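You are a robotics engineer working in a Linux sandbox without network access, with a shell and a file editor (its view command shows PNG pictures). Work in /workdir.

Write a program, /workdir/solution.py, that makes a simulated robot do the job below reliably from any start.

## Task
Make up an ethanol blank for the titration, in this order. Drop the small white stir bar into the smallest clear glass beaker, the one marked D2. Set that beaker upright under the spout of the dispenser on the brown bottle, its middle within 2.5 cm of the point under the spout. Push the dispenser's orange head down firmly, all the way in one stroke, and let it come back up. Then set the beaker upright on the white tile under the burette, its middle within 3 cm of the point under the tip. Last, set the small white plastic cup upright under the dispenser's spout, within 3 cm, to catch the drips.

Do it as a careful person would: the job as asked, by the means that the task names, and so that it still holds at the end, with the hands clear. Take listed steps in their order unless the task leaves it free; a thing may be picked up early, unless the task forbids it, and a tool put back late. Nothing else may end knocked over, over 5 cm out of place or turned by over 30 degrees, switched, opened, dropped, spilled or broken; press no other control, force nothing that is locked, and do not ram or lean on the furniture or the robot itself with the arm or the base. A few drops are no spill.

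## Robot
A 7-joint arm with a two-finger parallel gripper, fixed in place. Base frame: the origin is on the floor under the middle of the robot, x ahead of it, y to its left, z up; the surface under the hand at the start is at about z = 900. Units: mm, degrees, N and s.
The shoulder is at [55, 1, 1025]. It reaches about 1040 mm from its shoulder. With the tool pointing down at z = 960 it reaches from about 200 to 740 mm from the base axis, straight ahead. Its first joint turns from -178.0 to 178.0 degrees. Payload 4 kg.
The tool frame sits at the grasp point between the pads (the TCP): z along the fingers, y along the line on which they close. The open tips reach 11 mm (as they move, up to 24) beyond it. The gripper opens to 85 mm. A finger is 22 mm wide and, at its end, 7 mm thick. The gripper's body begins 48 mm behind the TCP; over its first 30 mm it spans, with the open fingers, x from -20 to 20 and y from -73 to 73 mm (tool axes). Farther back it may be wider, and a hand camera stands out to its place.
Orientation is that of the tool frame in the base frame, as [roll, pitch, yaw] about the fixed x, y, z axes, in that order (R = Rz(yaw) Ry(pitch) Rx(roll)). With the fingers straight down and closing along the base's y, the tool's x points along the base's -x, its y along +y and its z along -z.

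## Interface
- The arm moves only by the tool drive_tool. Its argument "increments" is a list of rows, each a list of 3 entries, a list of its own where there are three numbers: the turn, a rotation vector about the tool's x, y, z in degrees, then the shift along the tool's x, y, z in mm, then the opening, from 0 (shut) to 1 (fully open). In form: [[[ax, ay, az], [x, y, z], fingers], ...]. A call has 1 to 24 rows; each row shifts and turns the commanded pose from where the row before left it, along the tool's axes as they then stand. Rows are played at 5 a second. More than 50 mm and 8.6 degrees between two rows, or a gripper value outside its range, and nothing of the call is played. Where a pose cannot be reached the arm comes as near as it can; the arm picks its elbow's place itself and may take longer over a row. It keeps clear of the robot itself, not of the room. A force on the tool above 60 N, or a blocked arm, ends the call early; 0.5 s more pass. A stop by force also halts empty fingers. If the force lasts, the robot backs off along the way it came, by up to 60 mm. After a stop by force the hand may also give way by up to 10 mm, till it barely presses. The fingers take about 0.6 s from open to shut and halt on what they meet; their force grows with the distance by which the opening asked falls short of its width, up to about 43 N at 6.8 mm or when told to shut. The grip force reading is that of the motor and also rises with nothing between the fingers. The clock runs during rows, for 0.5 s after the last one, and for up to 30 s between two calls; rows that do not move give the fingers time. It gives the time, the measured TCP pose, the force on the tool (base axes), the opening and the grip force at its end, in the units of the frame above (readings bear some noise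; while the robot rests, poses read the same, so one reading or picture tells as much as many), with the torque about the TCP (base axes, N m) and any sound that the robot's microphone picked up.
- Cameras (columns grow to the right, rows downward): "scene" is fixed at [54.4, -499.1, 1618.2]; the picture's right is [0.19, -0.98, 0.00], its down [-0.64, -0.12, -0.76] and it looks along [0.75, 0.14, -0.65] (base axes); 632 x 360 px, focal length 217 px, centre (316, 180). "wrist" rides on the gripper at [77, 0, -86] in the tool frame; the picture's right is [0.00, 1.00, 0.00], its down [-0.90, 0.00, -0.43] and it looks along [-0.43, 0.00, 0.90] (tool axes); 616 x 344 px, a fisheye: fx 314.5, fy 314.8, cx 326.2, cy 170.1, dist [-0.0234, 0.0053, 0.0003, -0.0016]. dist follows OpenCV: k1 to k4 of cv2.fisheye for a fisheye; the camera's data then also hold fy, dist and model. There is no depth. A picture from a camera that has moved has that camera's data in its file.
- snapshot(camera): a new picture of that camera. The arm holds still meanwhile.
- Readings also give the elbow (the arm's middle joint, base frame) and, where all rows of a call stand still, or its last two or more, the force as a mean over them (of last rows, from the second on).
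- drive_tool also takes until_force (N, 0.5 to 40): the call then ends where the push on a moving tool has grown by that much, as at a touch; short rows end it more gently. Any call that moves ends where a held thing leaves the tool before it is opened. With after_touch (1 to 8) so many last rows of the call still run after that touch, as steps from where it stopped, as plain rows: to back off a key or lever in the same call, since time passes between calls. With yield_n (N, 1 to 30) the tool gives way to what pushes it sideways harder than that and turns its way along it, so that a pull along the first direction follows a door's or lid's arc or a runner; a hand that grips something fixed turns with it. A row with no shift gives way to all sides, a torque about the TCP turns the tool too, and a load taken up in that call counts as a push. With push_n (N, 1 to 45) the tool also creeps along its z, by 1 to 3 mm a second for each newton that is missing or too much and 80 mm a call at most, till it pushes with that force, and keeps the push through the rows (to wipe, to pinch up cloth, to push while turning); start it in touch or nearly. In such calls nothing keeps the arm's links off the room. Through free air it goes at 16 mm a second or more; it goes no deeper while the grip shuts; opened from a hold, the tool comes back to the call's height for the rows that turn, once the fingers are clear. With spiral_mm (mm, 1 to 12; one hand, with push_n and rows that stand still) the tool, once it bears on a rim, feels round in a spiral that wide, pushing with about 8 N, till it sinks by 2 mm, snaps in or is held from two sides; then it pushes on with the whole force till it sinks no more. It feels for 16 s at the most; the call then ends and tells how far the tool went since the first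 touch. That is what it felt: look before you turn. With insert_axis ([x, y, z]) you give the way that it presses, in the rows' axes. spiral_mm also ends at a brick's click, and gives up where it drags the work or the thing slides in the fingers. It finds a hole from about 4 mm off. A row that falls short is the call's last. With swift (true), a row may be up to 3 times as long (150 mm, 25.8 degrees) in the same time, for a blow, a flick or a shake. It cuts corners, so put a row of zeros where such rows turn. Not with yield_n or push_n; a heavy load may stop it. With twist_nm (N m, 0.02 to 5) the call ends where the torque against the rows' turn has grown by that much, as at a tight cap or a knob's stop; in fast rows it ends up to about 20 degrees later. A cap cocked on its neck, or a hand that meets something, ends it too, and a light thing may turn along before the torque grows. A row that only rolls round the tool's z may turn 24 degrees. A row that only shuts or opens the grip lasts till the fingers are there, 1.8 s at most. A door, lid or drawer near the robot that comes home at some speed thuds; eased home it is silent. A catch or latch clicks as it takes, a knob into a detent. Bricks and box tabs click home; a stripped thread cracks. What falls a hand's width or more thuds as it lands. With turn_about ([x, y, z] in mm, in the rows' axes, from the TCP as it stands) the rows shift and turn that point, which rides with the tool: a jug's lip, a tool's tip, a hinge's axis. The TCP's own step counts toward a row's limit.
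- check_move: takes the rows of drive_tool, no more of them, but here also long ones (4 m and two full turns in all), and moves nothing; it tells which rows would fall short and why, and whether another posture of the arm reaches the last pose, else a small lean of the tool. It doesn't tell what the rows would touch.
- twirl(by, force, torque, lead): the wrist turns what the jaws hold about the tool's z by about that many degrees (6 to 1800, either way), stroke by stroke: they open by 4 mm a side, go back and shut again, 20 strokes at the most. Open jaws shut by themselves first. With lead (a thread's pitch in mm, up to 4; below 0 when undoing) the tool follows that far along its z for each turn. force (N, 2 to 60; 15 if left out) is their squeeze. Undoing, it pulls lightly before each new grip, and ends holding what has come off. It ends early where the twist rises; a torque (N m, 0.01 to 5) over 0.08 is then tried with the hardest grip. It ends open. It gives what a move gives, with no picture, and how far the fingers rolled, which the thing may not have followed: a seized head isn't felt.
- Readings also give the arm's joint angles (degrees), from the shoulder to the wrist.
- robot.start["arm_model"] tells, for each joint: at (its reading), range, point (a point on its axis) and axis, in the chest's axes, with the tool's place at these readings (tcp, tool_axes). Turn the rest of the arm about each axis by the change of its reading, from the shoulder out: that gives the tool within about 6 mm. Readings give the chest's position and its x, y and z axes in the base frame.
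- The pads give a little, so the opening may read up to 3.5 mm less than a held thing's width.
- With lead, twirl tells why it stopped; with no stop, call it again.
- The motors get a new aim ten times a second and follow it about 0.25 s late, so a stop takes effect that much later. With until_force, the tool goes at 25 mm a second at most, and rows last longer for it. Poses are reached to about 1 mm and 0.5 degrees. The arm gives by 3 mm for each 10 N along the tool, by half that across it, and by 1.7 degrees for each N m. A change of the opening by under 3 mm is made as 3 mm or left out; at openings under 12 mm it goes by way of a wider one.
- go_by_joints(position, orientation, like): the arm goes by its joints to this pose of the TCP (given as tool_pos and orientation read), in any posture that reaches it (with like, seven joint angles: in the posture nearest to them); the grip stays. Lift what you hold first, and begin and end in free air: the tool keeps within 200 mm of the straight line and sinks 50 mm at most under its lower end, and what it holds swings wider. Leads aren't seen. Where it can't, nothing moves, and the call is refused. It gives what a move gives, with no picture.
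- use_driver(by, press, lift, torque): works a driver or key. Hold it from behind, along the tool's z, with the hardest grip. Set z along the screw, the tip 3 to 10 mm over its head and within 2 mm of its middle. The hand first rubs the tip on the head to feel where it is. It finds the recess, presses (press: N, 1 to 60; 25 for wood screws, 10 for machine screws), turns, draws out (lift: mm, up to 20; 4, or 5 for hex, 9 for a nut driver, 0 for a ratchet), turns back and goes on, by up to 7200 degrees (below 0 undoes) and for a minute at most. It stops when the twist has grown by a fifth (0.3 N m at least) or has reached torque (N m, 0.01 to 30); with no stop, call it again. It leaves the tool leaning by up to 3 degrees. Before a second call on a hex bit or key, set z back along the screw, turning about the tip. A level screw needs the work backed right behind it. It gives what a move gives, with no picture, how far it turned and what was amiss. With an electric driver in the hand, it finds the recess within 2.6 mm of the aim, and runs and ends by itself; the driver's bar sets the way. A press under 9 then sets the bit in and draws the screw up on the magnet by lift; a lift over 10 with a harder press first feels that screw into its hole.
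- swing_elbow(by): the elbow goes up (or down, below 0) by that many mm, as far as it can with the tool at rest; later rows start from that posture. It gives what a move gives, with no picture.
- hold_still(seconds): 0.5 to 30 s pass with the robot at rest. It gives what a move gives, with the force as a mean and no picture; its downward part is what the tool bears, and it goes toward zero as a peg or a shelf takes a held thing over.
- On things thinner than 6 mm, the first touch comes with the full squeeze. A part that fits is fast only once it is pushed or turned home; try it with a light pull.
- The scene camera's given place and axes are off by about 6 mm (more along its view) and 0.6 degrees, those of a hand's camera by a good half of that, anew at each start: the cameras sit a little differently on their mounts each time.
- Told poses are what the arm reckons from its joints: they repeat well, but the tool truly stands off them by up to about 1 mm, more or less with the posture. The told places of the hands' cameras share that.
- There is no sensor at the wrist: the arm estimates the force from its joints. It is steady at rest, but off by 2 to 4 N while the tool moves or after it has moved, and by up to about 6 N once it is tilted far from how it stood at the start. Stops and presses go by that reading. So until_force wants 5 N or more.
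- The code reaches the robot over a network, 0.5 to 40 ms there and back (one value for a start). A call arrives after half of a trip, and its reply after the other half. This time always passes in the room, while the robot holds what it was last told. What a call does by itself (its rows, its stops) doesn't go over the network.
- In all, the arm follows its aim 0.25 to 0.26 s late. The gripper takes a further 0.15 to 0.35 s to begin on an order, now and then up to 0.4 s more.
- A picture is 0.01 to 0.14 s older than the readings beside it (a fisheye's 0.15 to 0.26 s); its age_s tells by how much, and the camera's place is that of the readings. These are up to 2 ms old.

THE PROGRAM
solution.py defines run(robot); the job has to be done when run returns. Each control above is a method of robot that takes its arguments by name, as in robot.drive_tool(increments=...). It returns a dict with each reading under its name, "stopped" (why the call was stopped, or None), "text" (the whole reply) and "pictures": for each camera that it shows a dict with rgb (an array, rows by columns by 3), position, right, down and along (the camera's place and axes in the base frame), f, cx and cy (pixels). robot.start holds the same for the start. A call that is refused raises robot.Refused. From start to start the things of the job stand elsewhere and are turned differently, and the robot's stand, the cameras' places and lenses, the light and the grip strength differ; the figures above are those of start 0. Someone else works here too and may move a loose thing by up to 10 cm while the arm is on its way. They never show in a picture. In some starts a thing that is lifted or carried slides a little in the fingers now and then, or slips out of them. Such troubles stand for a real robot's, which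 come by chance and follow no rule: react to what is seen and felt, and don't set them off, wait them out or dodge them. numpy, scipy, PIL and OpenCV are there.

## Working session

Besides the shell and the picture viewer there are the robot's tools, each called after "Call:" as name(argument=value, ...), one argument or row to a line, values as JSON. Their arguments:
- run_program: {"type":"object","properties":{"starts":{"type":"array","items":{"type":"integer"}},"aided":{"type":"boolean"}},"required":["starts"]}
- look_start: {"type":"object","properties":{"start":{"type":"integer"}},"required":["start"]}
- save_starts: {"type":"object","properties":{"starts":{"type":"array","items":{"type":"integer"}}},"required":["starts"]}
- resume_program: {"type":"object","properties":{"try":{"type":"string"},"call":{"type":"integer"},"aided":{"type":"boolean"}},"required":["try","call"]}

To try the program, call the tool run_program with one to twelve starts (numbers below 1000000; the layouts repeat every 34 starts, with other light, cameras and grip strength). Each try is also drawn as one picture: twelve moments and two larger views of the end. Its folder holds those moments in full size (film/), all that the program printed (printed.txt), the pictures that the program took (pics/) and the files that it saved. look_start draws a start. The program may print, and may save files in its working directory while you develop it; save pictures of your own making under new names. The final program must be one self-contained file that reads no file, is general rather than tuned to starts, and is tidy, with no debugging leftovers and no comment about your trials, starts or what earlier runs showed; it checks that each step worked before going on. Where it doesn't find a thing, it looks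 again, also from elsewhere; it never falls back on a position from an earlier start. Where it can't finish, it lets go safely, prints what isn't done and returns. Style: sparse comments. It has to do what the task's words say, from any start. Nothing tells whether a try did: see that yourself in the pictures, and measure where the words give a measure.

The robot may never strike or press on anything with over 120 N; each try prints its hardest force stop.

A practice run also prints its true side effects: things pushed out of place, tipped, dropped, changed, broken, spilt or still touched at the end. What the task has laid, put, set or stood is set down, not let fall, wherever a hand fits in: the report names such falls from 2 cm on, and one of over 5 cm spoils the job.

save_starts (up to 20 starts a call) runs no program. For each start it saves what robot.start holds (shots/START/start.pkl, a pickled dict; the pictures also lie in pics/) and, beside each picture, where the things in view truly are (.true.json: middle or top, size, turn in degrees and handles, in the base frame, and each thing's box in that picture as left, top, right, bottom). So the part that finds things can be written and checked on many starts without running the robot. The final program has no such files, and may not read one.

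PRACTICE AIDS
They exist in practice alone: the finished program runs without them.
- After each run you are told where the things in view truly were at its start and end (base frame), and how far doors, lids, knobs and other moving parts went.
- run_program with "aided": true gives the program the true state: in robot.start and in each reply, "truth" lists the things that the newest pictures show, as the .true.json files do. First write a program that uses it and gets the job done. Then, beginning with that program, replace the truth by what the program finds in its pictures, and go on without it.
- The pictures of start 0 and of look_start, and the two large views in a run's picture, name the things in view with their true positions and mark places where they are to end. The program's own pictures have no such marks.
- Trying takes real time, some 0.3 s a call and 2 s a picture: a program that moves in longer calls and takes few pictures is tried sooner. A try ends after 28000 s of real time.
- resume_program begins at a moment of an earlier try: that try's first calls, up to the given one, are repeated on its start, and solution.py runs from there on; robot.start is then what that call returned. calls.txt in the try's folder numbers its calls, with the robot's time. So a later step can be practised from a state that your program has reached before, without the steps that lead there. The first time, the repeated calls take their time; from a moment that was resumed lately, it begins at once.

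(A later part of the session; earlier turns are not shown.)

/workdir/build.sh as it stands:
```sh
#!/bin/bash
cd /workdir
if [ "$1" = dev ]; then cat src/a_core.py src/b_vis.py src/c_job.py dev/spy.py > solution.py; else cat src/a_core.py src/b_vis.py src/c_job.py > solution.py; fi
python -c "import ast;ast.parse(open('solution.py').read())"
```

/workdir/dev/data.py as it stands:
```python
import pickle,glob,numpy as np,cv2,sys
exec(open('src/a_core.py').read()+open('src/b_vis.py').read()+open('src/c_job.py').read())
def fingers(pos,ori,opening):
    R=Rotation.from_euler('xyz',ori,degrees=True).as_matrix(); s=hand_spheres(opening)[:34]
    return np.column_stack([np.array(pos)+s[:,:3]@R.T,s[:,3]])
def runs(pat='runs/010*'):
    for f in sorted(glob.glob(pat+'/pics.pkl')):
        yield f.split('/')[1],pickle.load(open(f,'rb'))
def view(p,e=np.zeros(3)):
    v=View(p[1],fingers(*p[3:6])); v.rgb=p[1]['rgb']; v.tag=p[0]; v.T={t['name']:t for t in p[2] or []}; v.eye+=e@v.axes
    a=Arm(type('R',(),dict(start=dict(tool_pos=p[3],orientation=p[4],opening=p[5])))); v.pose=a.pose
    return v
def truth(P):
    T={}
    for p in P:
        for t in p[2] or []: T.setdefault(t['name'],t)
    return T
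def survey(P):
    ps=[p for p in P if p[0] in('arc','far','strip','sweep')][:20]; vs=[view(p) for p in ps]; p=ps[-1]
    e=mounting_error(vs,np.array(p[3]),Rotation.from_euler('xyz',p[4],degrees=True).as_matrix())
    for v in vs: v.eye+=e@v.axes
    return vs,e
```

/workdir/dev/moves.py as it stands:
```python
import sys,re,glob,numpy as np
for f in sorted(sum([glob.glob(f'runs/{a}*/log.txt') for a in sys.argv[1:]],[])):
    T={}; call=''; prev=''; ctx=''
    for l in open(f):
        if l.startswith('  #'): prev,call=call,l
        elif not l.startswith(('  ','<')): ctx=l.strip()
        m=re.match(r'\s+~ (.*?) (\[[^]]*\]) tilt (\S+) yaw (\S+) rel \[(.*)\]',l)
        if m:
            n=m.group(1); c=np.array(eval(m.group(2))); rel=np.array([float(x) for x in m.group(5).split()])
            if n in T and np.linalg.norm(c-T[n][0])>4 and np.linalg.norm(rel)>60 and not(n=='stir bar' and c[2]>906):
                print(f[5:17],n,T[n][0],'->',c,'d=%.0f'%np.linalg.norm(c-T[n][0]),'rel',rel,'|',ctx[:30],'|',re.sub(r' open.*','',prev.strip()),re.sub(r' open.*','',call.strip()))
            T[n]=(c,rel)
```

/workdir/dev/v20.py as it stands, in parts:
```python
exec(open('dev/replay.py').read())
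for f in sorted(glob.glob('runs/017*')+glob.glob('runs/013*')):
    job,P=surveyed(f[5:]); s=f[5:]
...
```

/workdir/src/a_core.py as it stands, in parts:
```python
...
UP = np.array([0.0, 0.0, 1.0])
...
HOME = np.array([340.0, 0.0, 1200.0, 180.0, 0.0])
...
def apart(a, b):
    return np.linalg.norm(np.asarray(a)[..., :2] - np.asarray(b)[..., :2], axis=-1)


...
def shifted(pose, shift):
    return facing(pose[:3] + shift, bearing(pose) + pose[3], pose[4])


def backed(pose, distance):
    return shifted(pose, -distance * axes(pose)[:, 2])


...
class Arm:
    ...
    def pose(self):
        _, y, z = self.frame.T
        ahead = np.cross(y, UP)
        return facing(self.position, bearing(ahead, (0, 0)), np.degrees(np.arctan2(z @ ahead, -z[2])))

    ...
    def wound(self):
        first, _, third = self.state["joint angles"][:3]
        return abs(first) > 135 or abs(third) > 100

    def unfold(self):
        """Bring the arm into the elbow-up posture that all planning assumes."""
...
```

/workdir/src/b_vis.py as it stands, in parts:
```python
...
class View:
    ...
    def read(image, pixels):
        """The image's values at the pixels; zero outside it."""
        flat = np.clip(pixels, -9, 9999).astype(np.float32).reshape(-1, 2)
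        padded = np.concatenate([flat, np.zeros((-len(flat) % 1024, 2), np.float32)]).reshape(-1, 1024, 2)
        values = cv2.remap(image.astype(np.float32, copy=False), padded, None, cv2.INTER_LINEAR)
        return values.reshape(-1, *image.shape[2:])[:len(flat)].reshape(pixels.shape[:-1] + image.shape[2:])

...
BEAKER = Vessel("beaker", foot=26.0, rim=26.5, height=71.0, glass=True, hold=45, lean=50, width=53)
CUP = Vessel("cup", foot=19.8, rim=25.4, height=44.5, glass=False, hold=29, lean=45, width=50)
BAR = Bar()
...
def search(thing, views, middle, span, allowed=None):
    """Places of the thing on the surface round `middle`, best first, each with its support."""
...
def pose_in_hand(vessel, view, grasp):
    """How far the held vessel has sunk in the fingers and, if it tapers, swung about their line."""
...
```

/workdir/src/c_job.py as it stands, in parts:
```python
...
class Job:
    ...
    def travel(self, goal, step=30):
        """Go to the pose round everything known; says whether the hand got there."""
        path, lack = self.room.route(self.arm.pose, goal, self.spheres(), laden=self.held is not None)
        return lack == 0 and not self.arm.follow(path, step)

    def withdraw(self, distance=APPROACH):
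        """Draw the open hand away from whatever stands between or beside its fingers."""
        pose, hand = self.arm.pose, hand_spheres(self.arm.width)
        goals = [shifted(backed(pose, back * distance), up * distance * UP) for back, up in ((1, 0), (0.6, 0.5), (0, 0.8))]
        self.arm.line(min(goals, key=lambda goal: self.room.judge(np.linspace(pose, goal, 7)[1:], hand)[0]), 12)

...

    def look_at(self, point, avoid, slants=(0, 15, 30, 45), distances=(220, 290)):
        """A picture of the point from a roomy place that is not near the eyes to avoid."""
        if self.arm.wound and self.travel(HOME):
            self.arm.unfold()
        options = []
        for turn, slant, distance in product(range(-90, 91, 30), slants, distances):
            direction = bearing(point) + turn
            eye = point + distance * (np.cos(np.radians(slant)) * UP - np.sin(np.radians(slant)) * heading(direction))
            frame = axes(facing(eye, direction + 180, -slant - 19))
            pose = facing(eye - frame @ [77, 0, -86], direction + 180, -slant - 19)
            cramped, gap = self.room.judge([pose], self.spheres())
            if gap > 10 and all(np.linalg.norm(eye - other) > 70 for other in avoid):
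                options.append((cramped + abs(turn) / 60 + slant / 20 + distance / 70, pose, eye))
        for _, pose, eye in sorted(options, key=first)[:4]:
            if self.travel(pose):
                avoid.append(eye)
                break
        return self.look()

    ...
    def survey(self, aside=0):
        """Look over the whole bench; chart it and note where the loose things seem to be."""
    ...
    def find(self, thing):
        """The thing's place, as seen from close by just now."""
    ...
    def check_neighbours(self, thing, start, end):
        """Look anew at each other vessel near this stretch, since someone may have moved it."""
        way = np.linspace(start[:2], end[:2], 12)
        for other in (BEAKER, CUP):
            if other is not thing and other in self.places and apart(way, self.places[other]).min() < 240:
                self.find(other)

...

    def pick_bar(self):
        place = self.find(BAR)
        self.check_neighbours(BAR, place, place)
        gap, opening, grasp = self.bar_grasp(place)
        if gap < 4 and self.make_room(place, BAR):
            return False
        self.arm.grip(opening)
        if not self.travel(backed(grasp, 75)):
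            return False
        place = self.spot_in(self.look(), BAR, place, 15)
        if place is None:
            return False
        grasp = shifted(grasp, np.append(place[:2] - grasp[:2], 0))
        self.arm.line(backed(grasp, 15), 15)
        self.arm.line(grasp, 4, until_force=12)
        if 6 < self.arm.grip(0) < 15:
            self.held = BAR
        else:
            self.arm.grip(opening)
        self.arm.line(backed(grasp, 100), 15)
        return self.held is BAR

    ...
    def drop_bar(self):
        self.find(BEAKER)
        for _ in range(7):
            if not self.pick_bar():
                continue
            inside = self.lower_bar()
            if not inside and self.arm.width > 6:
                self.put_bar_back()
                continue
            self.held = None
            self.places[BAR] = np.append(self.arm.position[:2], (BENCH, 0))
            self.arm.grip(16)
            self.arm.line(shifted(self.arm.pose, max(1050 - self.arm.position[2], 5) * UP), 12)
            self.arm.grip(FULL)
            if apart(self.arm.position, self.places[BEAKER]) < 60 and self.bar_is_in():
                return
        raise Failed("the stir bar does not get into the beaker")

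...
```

View /workdir/dev/m.png

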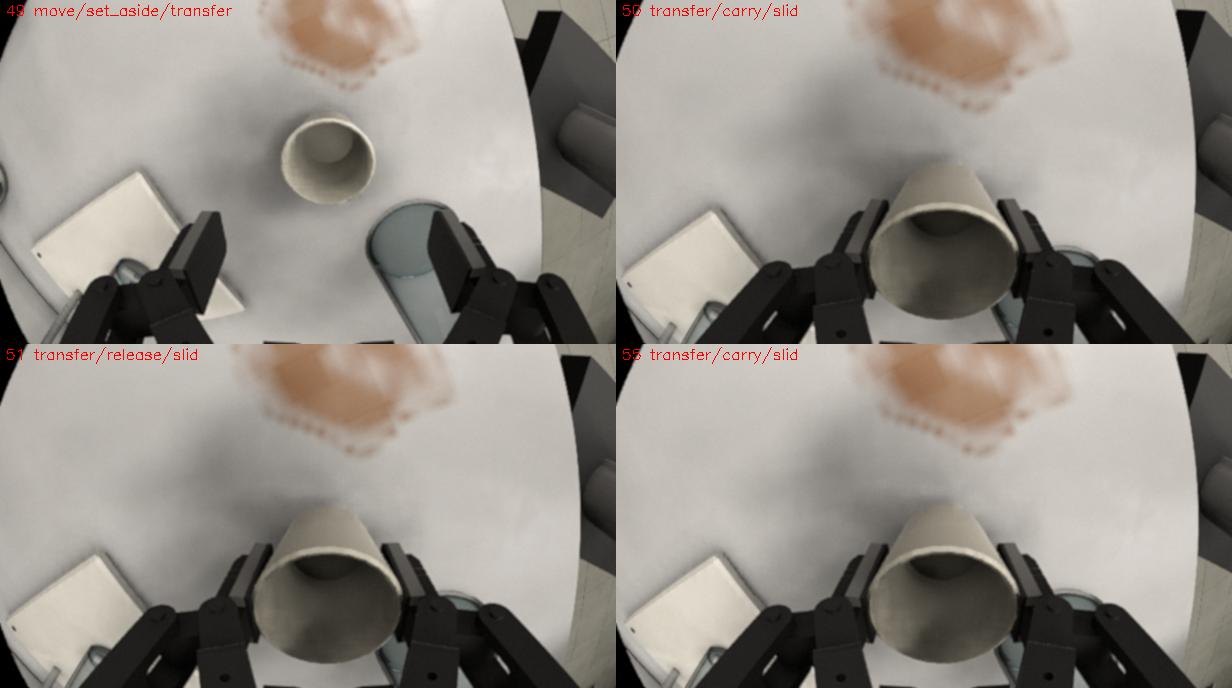

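```bash
cd /workdir && for r in 012 013 017; do python dev/sum.py $r; done; python dev/moves.py 012 013 017; cat dev/v18.py
```

```text
012_start0 Done. | pics 53 q1 -39 175 q3 -41 166 sw 17
      #152 stopped in row 6: the arm was blocked; the commanded pose is
012_start4 Stopped: the hand cannot get up to look round. Not done: look over the bench; drop the sti | pics 6 q1 -32 53 q3 -23 41 sw 3
      #26 short:"row 3 (row 3: the arm would meet the robot's body; short by 4.0 mm
      #28 short:"row 2 (row 2: the arm would meet the robot's body; short by 4.0 mm
      #29 travel False
013_start18 Done. | pics 61 q1 -48 98 q3 -32 78 sw 3
      #107 p28 slid = slid   (24, 0) 
      #136 p34 slid = slid   (-3, 24) 
      #136 right 24
      #184 stopped in row 6: the arm was blocked; the commanded pose is
013_start21 Done. | pics 53 q1 -30 99 q3 -51 42 sw 2
      #131 stopped in row 6: the arm was blocked; the commanded pose is
013_start23 Done. | pics 54 q1 -29 105 q3 -35 48 sw 2
      #133 stopped in row 6: the arm was blocked; the commanded pose is
      #185 p45 slid = slid   (30, -12) 
      #185 right -18
013_start26 Done. | pics 61 q1 -29 87 q3 -25 65 sw 3
      #103 p27 slid = slid   (24, 0) 
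      #152 stopped in row 6: the arm was blocked; the commanded pose is
      #170 p40 slid = slid   (30, 0) 
      #224 p51 slid = slid   (21, -12) 
013_start29 Done. | pics 52 q1 -33 62 q3 -27 48 sw 3
      #137 stopped in row 6: the arm was blocked; the commanded pose is
013_start4 Done. | pics 51 q1 -57 57 q3 -26 57 sw 3
      #131 stopped in row 6: the arm was blocked; the commanded pose is
017_start1 Done. | pics 58 q1 -31 79 q3 -51 41 sw 1
017_start10 Done. | pics 61 q1 -60 89 q3 -40 62 sw 2
017_start11 Done. | pics 65 q1 -34 176 q3 -73 145 sw 7
      #158 short:'row 2 (row 2: joint 1 at its end (1 is at the shoulder); short by 
      #160 short:'row 2 (row 2: joint 1 at its end (1 is at the shoulder); short by 
      #161 travel False
      #167 unfold
      p51 not stayed
017_start2 Done. | pics 62 q1 -31 79 q3 -26 42 sw 1
      p50 not stayed
017_start3 Done. | pics 58 q1 -71 55 q3 -45 41 sw 1
017_start5 Done. | pics 59 q1 -46 71 q3 -27 95 sw 2
017_start6 Done. | pics 61 q1 -60 87 q3 -40 88 sw 3
017_start7 Done. | pics 60 q1 -33 102 q3 -28 61 sw 1
017_start8 Done. | pics 56 q1 -36 56 q3 -21 56 sw 1
017_start9 Done. | pics 65 q1 -49 56 q3 -30 40 sw 1
      #159 p40 slid = slid   (39, 0) 
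      #181 p44 slid = slid   (18, 0) 
017_start11/ sample cup [155.  84. 923.] -> [173.  27. 923.] d=60 rel [  35. -113.  -68.] | > find cup | #215 drive_tool t=281.9 [138.9, 157.1, 1030.4] #216 drive_tool t=284.0 [137.9, 139.8, 990.8]
017_start11/ sample cup [173.  27. 923.] -> [175.  20. 923.] d=7 rel [  37. -120.  -68.] | > find cup | #215 drive_tool t=281.9 [138.9, 157.1, 1030.4] #216 drive_tool t=284.0 [137.9, 139.8, 990.8]
017_start11/ conical flask [260. -50. 970.] -> [259. -59. 970.] d=9 rel [ 80. -81.  40.] | > find cup | #230 drive_tool t=303.8 [236.4, 37.3, 991.5] #233 drive_tool t=307.3 [178.5, 22.0, 930.3]
017_start2/l sample cup [257. 278. 923.] -> [312. 235. 923.] d=70 rel [ 61.   5. -90.] | > find cup | #193 drive_tool t=236.3 [233.5, 241.6, 1035.2] #194 drive_tool t=238.8 [250.9, 230.1, 1013.3]
017_start2/l sample cup [312. 235. 923.] -> [317. 231. 923.] d=6 rel [ 48.  14. -68.] | > find cup | #194 drive_tool t=238.8 [250.9, 230.1, 1013.3] #195 drive_tool t=241.3 [268.5, 217.1, 991.4]
exec(open('dev/data.py').read())
D=pickle.load(open('dev/inhand.pkl','rb'))
def table(vessel, view, grasp):
    ahead = heading(bearing(grasp) + grasp[3])
    shifts = lattice(spread(18, 3), np.arange(-42, 22, 3))
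    places = np.zeros((len(shifts), 4))
    places[:, :3] = grasp[:3] + (3 + shifts[:, :1]) * ahead + (shifts[:, 1:] - vessel.hold - 2) * UP
    fine=np.zeros((25,4)); g=lattice(spread(2,1.),spread(2,1.)); fine[:,:3]=g[:,:1]*ahead+g[:,1:]*UP
    side=np.append(np.cross(UP,ahead),0)
    out=[]
    for tilt in range(-60, 61, 6):
        v=view.turned(Rotation.from_rotvec(tilt * np.cross(UP, ahead), degrees=True), grasp[:3])
        rating, cover = vessel.rate(v, places, 3.0)
        sc=rating*np.sqrt(cover); b=np.argmax(sc)
        r2,c2=vessel.rate(v,np.vstack([places[b]+fine+k*side for k in(-3,-1.5,0,1.5,3)]),1.2)
        out.append((tilt,sc[b],(r2*np.sqrt(c2)).max(),shifts[b,0],-shifts[b,1]))
    return np.array(out)
R=[]
for name,i,n,t,p,e in D:
    V=BEAKER if n=='beaker' else CUP; v=view(p,e)
    tb=table(V,v,v.pose); rel=np.subtract(t['centre'],p[3])
    sunk=-(rel[2]-(V.height/2-V.hold-2))
    R.append((name,i,n,t['tilt'],sunk,tb))
pickle.dump(R,open('dev/tables.pkl','wb'))
for name,i,n,tilt,sunk,tb in R:
    a=tb[np.argmax(tb[:,1])]; s=(tb[:,1]+tb[:,2])/2; b=tb[np.argmax(s)]
    if abs(a[0])>6 or abs(b[0])>6 or tilt>5 or abs(sunk)>5 or abs(b[4])>6: print(name[:11],i,n[-3:],'true tilt',tilt,'sunk %.0f'%sunk,'| coarse',a[[0,3,4]],'%.2f vs %.2f'%(a[1],tb[10,1]),'| both',b[[0,3,4]],'%.2f vs %.2f'%(s.max(),s[9:12].max()))
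```

```bash
cd /workdir && cat > dev/margins.py <<'EOF'
import sys,glob,re,numpy as np
out=[]
for f in sorted(sum([glob.glob(f'runs/{a}*/log.txt') for a in sys.argv[1:]],[])):
    L=open(f).read().splitlines()
    i=[k for k,l in enumerate(L) if l.startswith('dispense')]
    if not i: continue
    D=[]
    for l in L[i[0]:]:
        m=re.match(r'  #\d+ drive_tool t=\S+ (\[[^]]*\]) open (\S+) \S+ F (\[[^]]*\])',l)
        if m and float(m.group(2))<5: D.append((eval(m.group(1)),eval(m.group(3))))
        if l.startswith('move'): break
    a,b=D[-3],D[-2]
    i=[k for k,l in enumerate(L) if 'bar_is_in' in l and l.startswith('>')]
    sup=[re.search(r'= \(\(?(-?[\d.]+)?',l).group(1) for l in L[i[0]:i[0]+25] if 'search stir' in l][:3]
    # weakest accepted close look per thing
    weak={}
    for k,l in enumerate(L):
        m=re.search(r'search (beaker|cup|stir bar) = \(\((-?[\d.]+)',l)
        if m and any('find =' in x for x in L[k+1:k+3]):
            nx=L[k+1]
            if 'find =' in nx:
                v=float(m.group(2)); p=re.search(r'search \w+ = \(\((-?[\d.]+)',L[k-1])
                if p: v=max(v,float(p.group(1)))
                weak[m.group(1)]=min(weak.get(m.group(1),9),v)
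    sp=[re.search(r'find_spout = (.*) \[',l).group(1) for l in L if 'find_spout =' in l]
    print(f[5:17],'depth %.0f push %.0f'%(a[0][2]-b[0][2],b[1][2]-a[1][2]),'in',sup,weak)
EOF
python dev/margins.py 017 018 019
```

```text
017_start1/l depth 47 push 30 in ['0.40'] {'beaker': 0.14, 'stir bar': 0.43, 'cup': 0.2}
017_start10/ depth 46 push 28 in ['0.38'] {'beaker': 0.13, 'stir bar': 0.41, 'cup': 0.18}
017_start11/ depth 46 push 27 in [None, '0.42'] {'beaker': 0.11, 'stir bar': 0.44, 'cup': 0.13}
017_start2/l depth 48 push 24 in ['0.37'] {'beaker': 0.2, 'stir bar': 0.41, 'cup': 0.19}
017_start3/l depth 44 push 25 in ['0.40'] {'beaker': 0.15, 'stir bar': 0.37, 'cup': 0.22}
017_start5/l depth 47 push 23 in ['0.41'] {'beaker': 0.2, 'stir bar': 0.42, 'cup': 0.2}
017_start6/l depth 47 push 27 in ['0.43'] {'beaker': 0.19, 'stir bar': 0.39, 'cup': 0.19}
017_start7/l depth 47 push 22 in ['0.38'] {'beaker': 0.24, 'stir bar': 0.37, 'cup': 0.23}
017_start8/l depth 46 push 24 in ['0.43'] {'beaker': 0.16, 'stir bar': 0.38, 'cup': 0.21}
017_start9/l depth 48 push 22 in ['0.44'] {'beaker': 0.19, 'stir bar': 0.43, 'cup': 0.14}
018_start12/ depth 45 push 22 in ['0.24'] {'beaker': 0.21, 'stir bar': 0.38, 'cup': 0.22}
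018_start13/ depth 50 push 23 in ['0.45'] {'beaker': 0.15, 'stir bar': 0.43, 'cup': 0.08}
018_start14/ depth 44 push 28 in ['0.44'] {'beaker': 0.16, 'stir bar': 0.47, 'cup': 0.2}
018_start15/ depth 48 push 21 in ['0.42'] {'beaker': 0.14, 'stir bar': 0.45, 'cup': 0.12}
018_start16/ depth 48 push 22 in ['0.48'] {'beaker': 0.25, 'stir bar': 0.47, 'cup': 0.19}
018_start17/ depth 45 push 25 in ['0.42'] {'beaker': 0.24, 'stir bar': 0.4, 'cup': 0.2}
018_start19/ depth 46 push 22 in ['0.45'] {'beaker': 0.2, 'stir bar': 0.43, 'cup': 0.16}
018_start20/ depth 47 push 26 in ['0.47'] {'beaker': 0.17, 'stir bar': 0.44, 'cup': 0.21}
018_start22/ depth 46 push 26 in ['0.46'] {'beaker': 0.11, 'stir bar': 0.47, 'cup': 0.18}
019_start24/ depth 46 push 30 in ['0.44'] {'beaker': 0.13, 'stir bar': 0.43, 'cup': 0.2}
019_start25/ depth 47 push 24 in ['0.41'] {'beaker': 0.23, 'stir bar': 0.44, 'cup': 0.2}
019_start27/ depth 46 push 30 in ['0.35'] {'beaker': 0.18, 'stir bar': 0.44, 'cup': 0.16}
019_start28/ depth 46 push 29 in ['0.44'] {'beaker': 0.16, 'stir bar': 0.41, 'cup': 0.15}
019_start30/ depth 46 push 30 in ['0.31'] {'beaker': 0.23, 'stir bar': 0.43, 'cup': 0.15}
019_start31/ depth 46 push 28 in ['0.45'] {'beaker': 0.15, 'stir bar': 0.45, 'cup': 0.17}
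019_start32/ depth 49 push 21 in ['0.36'] {'beaker': 0.13, 'stir bar': 0.41, 'cup': 0.18}
019_start33/ depth 47 push 28 in ['0.19'] {'beaker': 0.15, 'stir bar': 0.43, 'cup': 0.19}
```

```bash
cd /workdir && cp -r src dev/src_bak_019 && python - <<'EOF'
import re
def sub(path, pairs):
    s=open(path).read()
    for a,b in pairs:
        assert s.count(a)==1,(path,a,s.count(a))
        s=s.replace(a,b)
    open(path,'w').write(s)
sub('src/c_job.py',[
('''        """Go to the pose round everything known; says whether the hand got there."""
''','''        """Go to the pose round everything known; says whether the hand got there."""
        if self.arm.wound and goal is not HOME and self.travel(HOME):
            self.arm.unfold()
'''),
('''        if self.arm.wound and self.travel(HOME):
            self.arm.unfold()
        options = []
''','''        options = []
'''),
('''        goals = [shifted(backed(pose, back * distance), up * distance * UP) for back, up in ((1, 0), (0.6, 0.5), (0, 0.8))]
''','''        goals = [shifted(backed(pose, back * self.APPROACH), up * self.APPROACH * UP)
                 for back, up in ((1, 0), (0.6, 0.5), (0, 0.8))]
'''),
('def withdraw(self, distance=APPROACH):','def withdraw(self):'),
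('''    def look_at(self, point, avoid, slants=(0, 15, 30, 45), distances=(220, 290)):''','''    def look_at(self, point, avoid, slants=(0, 15, 30, 45)):'''),
('product(range(-90, 91, 30), slants, distances)','product(range(-90, 91, 30), slants, (220, 290))'),
('''    def pick_bar(self):
        place = self.find(BAR)
        self.check_neighbours(BAR, place, place)
        gap''','''    def pick_bar(self, place):
        gap'''),
('''            if not self.pick_bar():
                continue
''','''            place = self.find(BAR)
            self.check_neighbours(BAR, place, place)
            if apart(place, self.places[BEAKER]) < 18:
                return
            if not self.pick_bar(place):
                continue
'''),
])
sub('src/b_vis.py',[
('''    places[:, :3] = grasp[:3] + (3 + shifts[:, :1]) * ahead + (shifts[:, 1:] - vessel.hold - 2) * UP
''','''    places[:, :3] = backed(grasp, -3)[:3] + shifts[:, :1] * ahead + (shifts[:, 1:] - vessel.hold) * UP
'''),
])
sub('src/a_core.py',[
('''        first, _, third = self.state["joint angles"][:3]
        return abs(first) > 135 or abs(third) > 100
''','''        base, _, upper_arm = self.state["joint angles"][:3]
        return abs(base) > 135 or abs(upper_arm) > 100
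'''),
])
EOF
./build.sh && awk 'length>120{print FILENAME": "FNR": "length}' solution.py; python -m pyflakes solution.py 2>&1 | head
cat > dev/v21.py <<'EOF'
exec(open('dev/data.py').read())
n=0
for name,P in list(runs('runs/013*'))+list(runs('runs/017*'))+list(runs('runs/018*'))+list(runs('runs/019*')):
    vs,e=survey(P)
    for i,p in enumerate(P):
        if p[0].endswith('slid'):
            V=BEAKER if p[5]>52.3 else CUP
            v=view(p,e); 
            cand=[(np.linalg.norm(np.subtract(t['centre'],p[3])),k) for k,t in v.T.items() if k in('beaker','sample cup')]
            if not cand: continue
            k=min(cand)[1]; t=v.T[k]; V=BEAKER if k=='beaker' else CUP
            rel=np.subtract(t['centre'],backed(v.pose,-3)[:3]); sunk=-(rel[2]-(V.height/2-V.hold))
            s,tl=pose_in_hand(V,v,v.pose); n+=1
            if abs(s)>6 or abs(tl)>6 or abs(sunk)>6 or t['tilt']>6: print(name,i,k,'lean %.0f'%v.pose[4],'true sunk %.0f tilt %s'%(sunk,t['tilt']),'est',s,tl,'open',p[5])
print(n)
EOF
python dev/v21.py
```

```text
python3.13: No module named pyflakes
013_start18 28 beaker lean 50 true sunk 22 tilt 2 est 24 0 open 52.8
013_start21 45 sample cup lean 45 true sunk 1 tilt 1 est 6 -12 open 50.8
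013_start21 46 sample cup lean 45 true sunk 1 tilt 2 est 6 -12 open 50.8
013_start21 49 sample cup lean 45 true sunk 2 tilt 2 est 6 -12 open 50.5
013_start23 45 sample cup lean 45 true sunk 25 tilt 0 est 30 -12 open 49.3
013_start26 27 beaker lean 50 true sunk 24 tilt 0 est 24 0 open 52.8
013_start26 40 beaker lean 50 true sunk 28 tilt 0 est 30 0 open 53.2
013_start26 44 beaker lean 50 true sunk 12 tilt 1 est 9 0 open 55.2
013_start26 45 beaker lean 50 true sunk 12 tilt 1 est 9 0 open 55.2
013_start26 46 beaker lean 50 true sunk 11 tilt 2 est 9 0 open 55.2
013_start26 51 sample cup lean 45 true sunk 20 tilt 12 est 21 -12 open 48.8
017_start9 40 beaker lean 50 true sunk 36 tilt 0 est 36 0 open 53.2
017_start9 44 beaker lean 50 true sunk 14 tilt 6 est 18 0 open 52.8
018_start12 50 sample cup lean 0 true sunk -1 tilt 0 est 21 24 open 51.5
018_start17 57 sample cup lean 45 true sunk -3 tilt 5 est 0 -12 open 48.3
018_start17 58 sample cup lean 45 true sunk -3 tilt 4 est 0 -12 open 48.3
019_start24 55 sample cup lean 45 true sunk -0 tilt 0 est 3 -12 open 50.0
611
```

```bash
cd /workdir && ./build.sh dev
```

```text
(no output)
```

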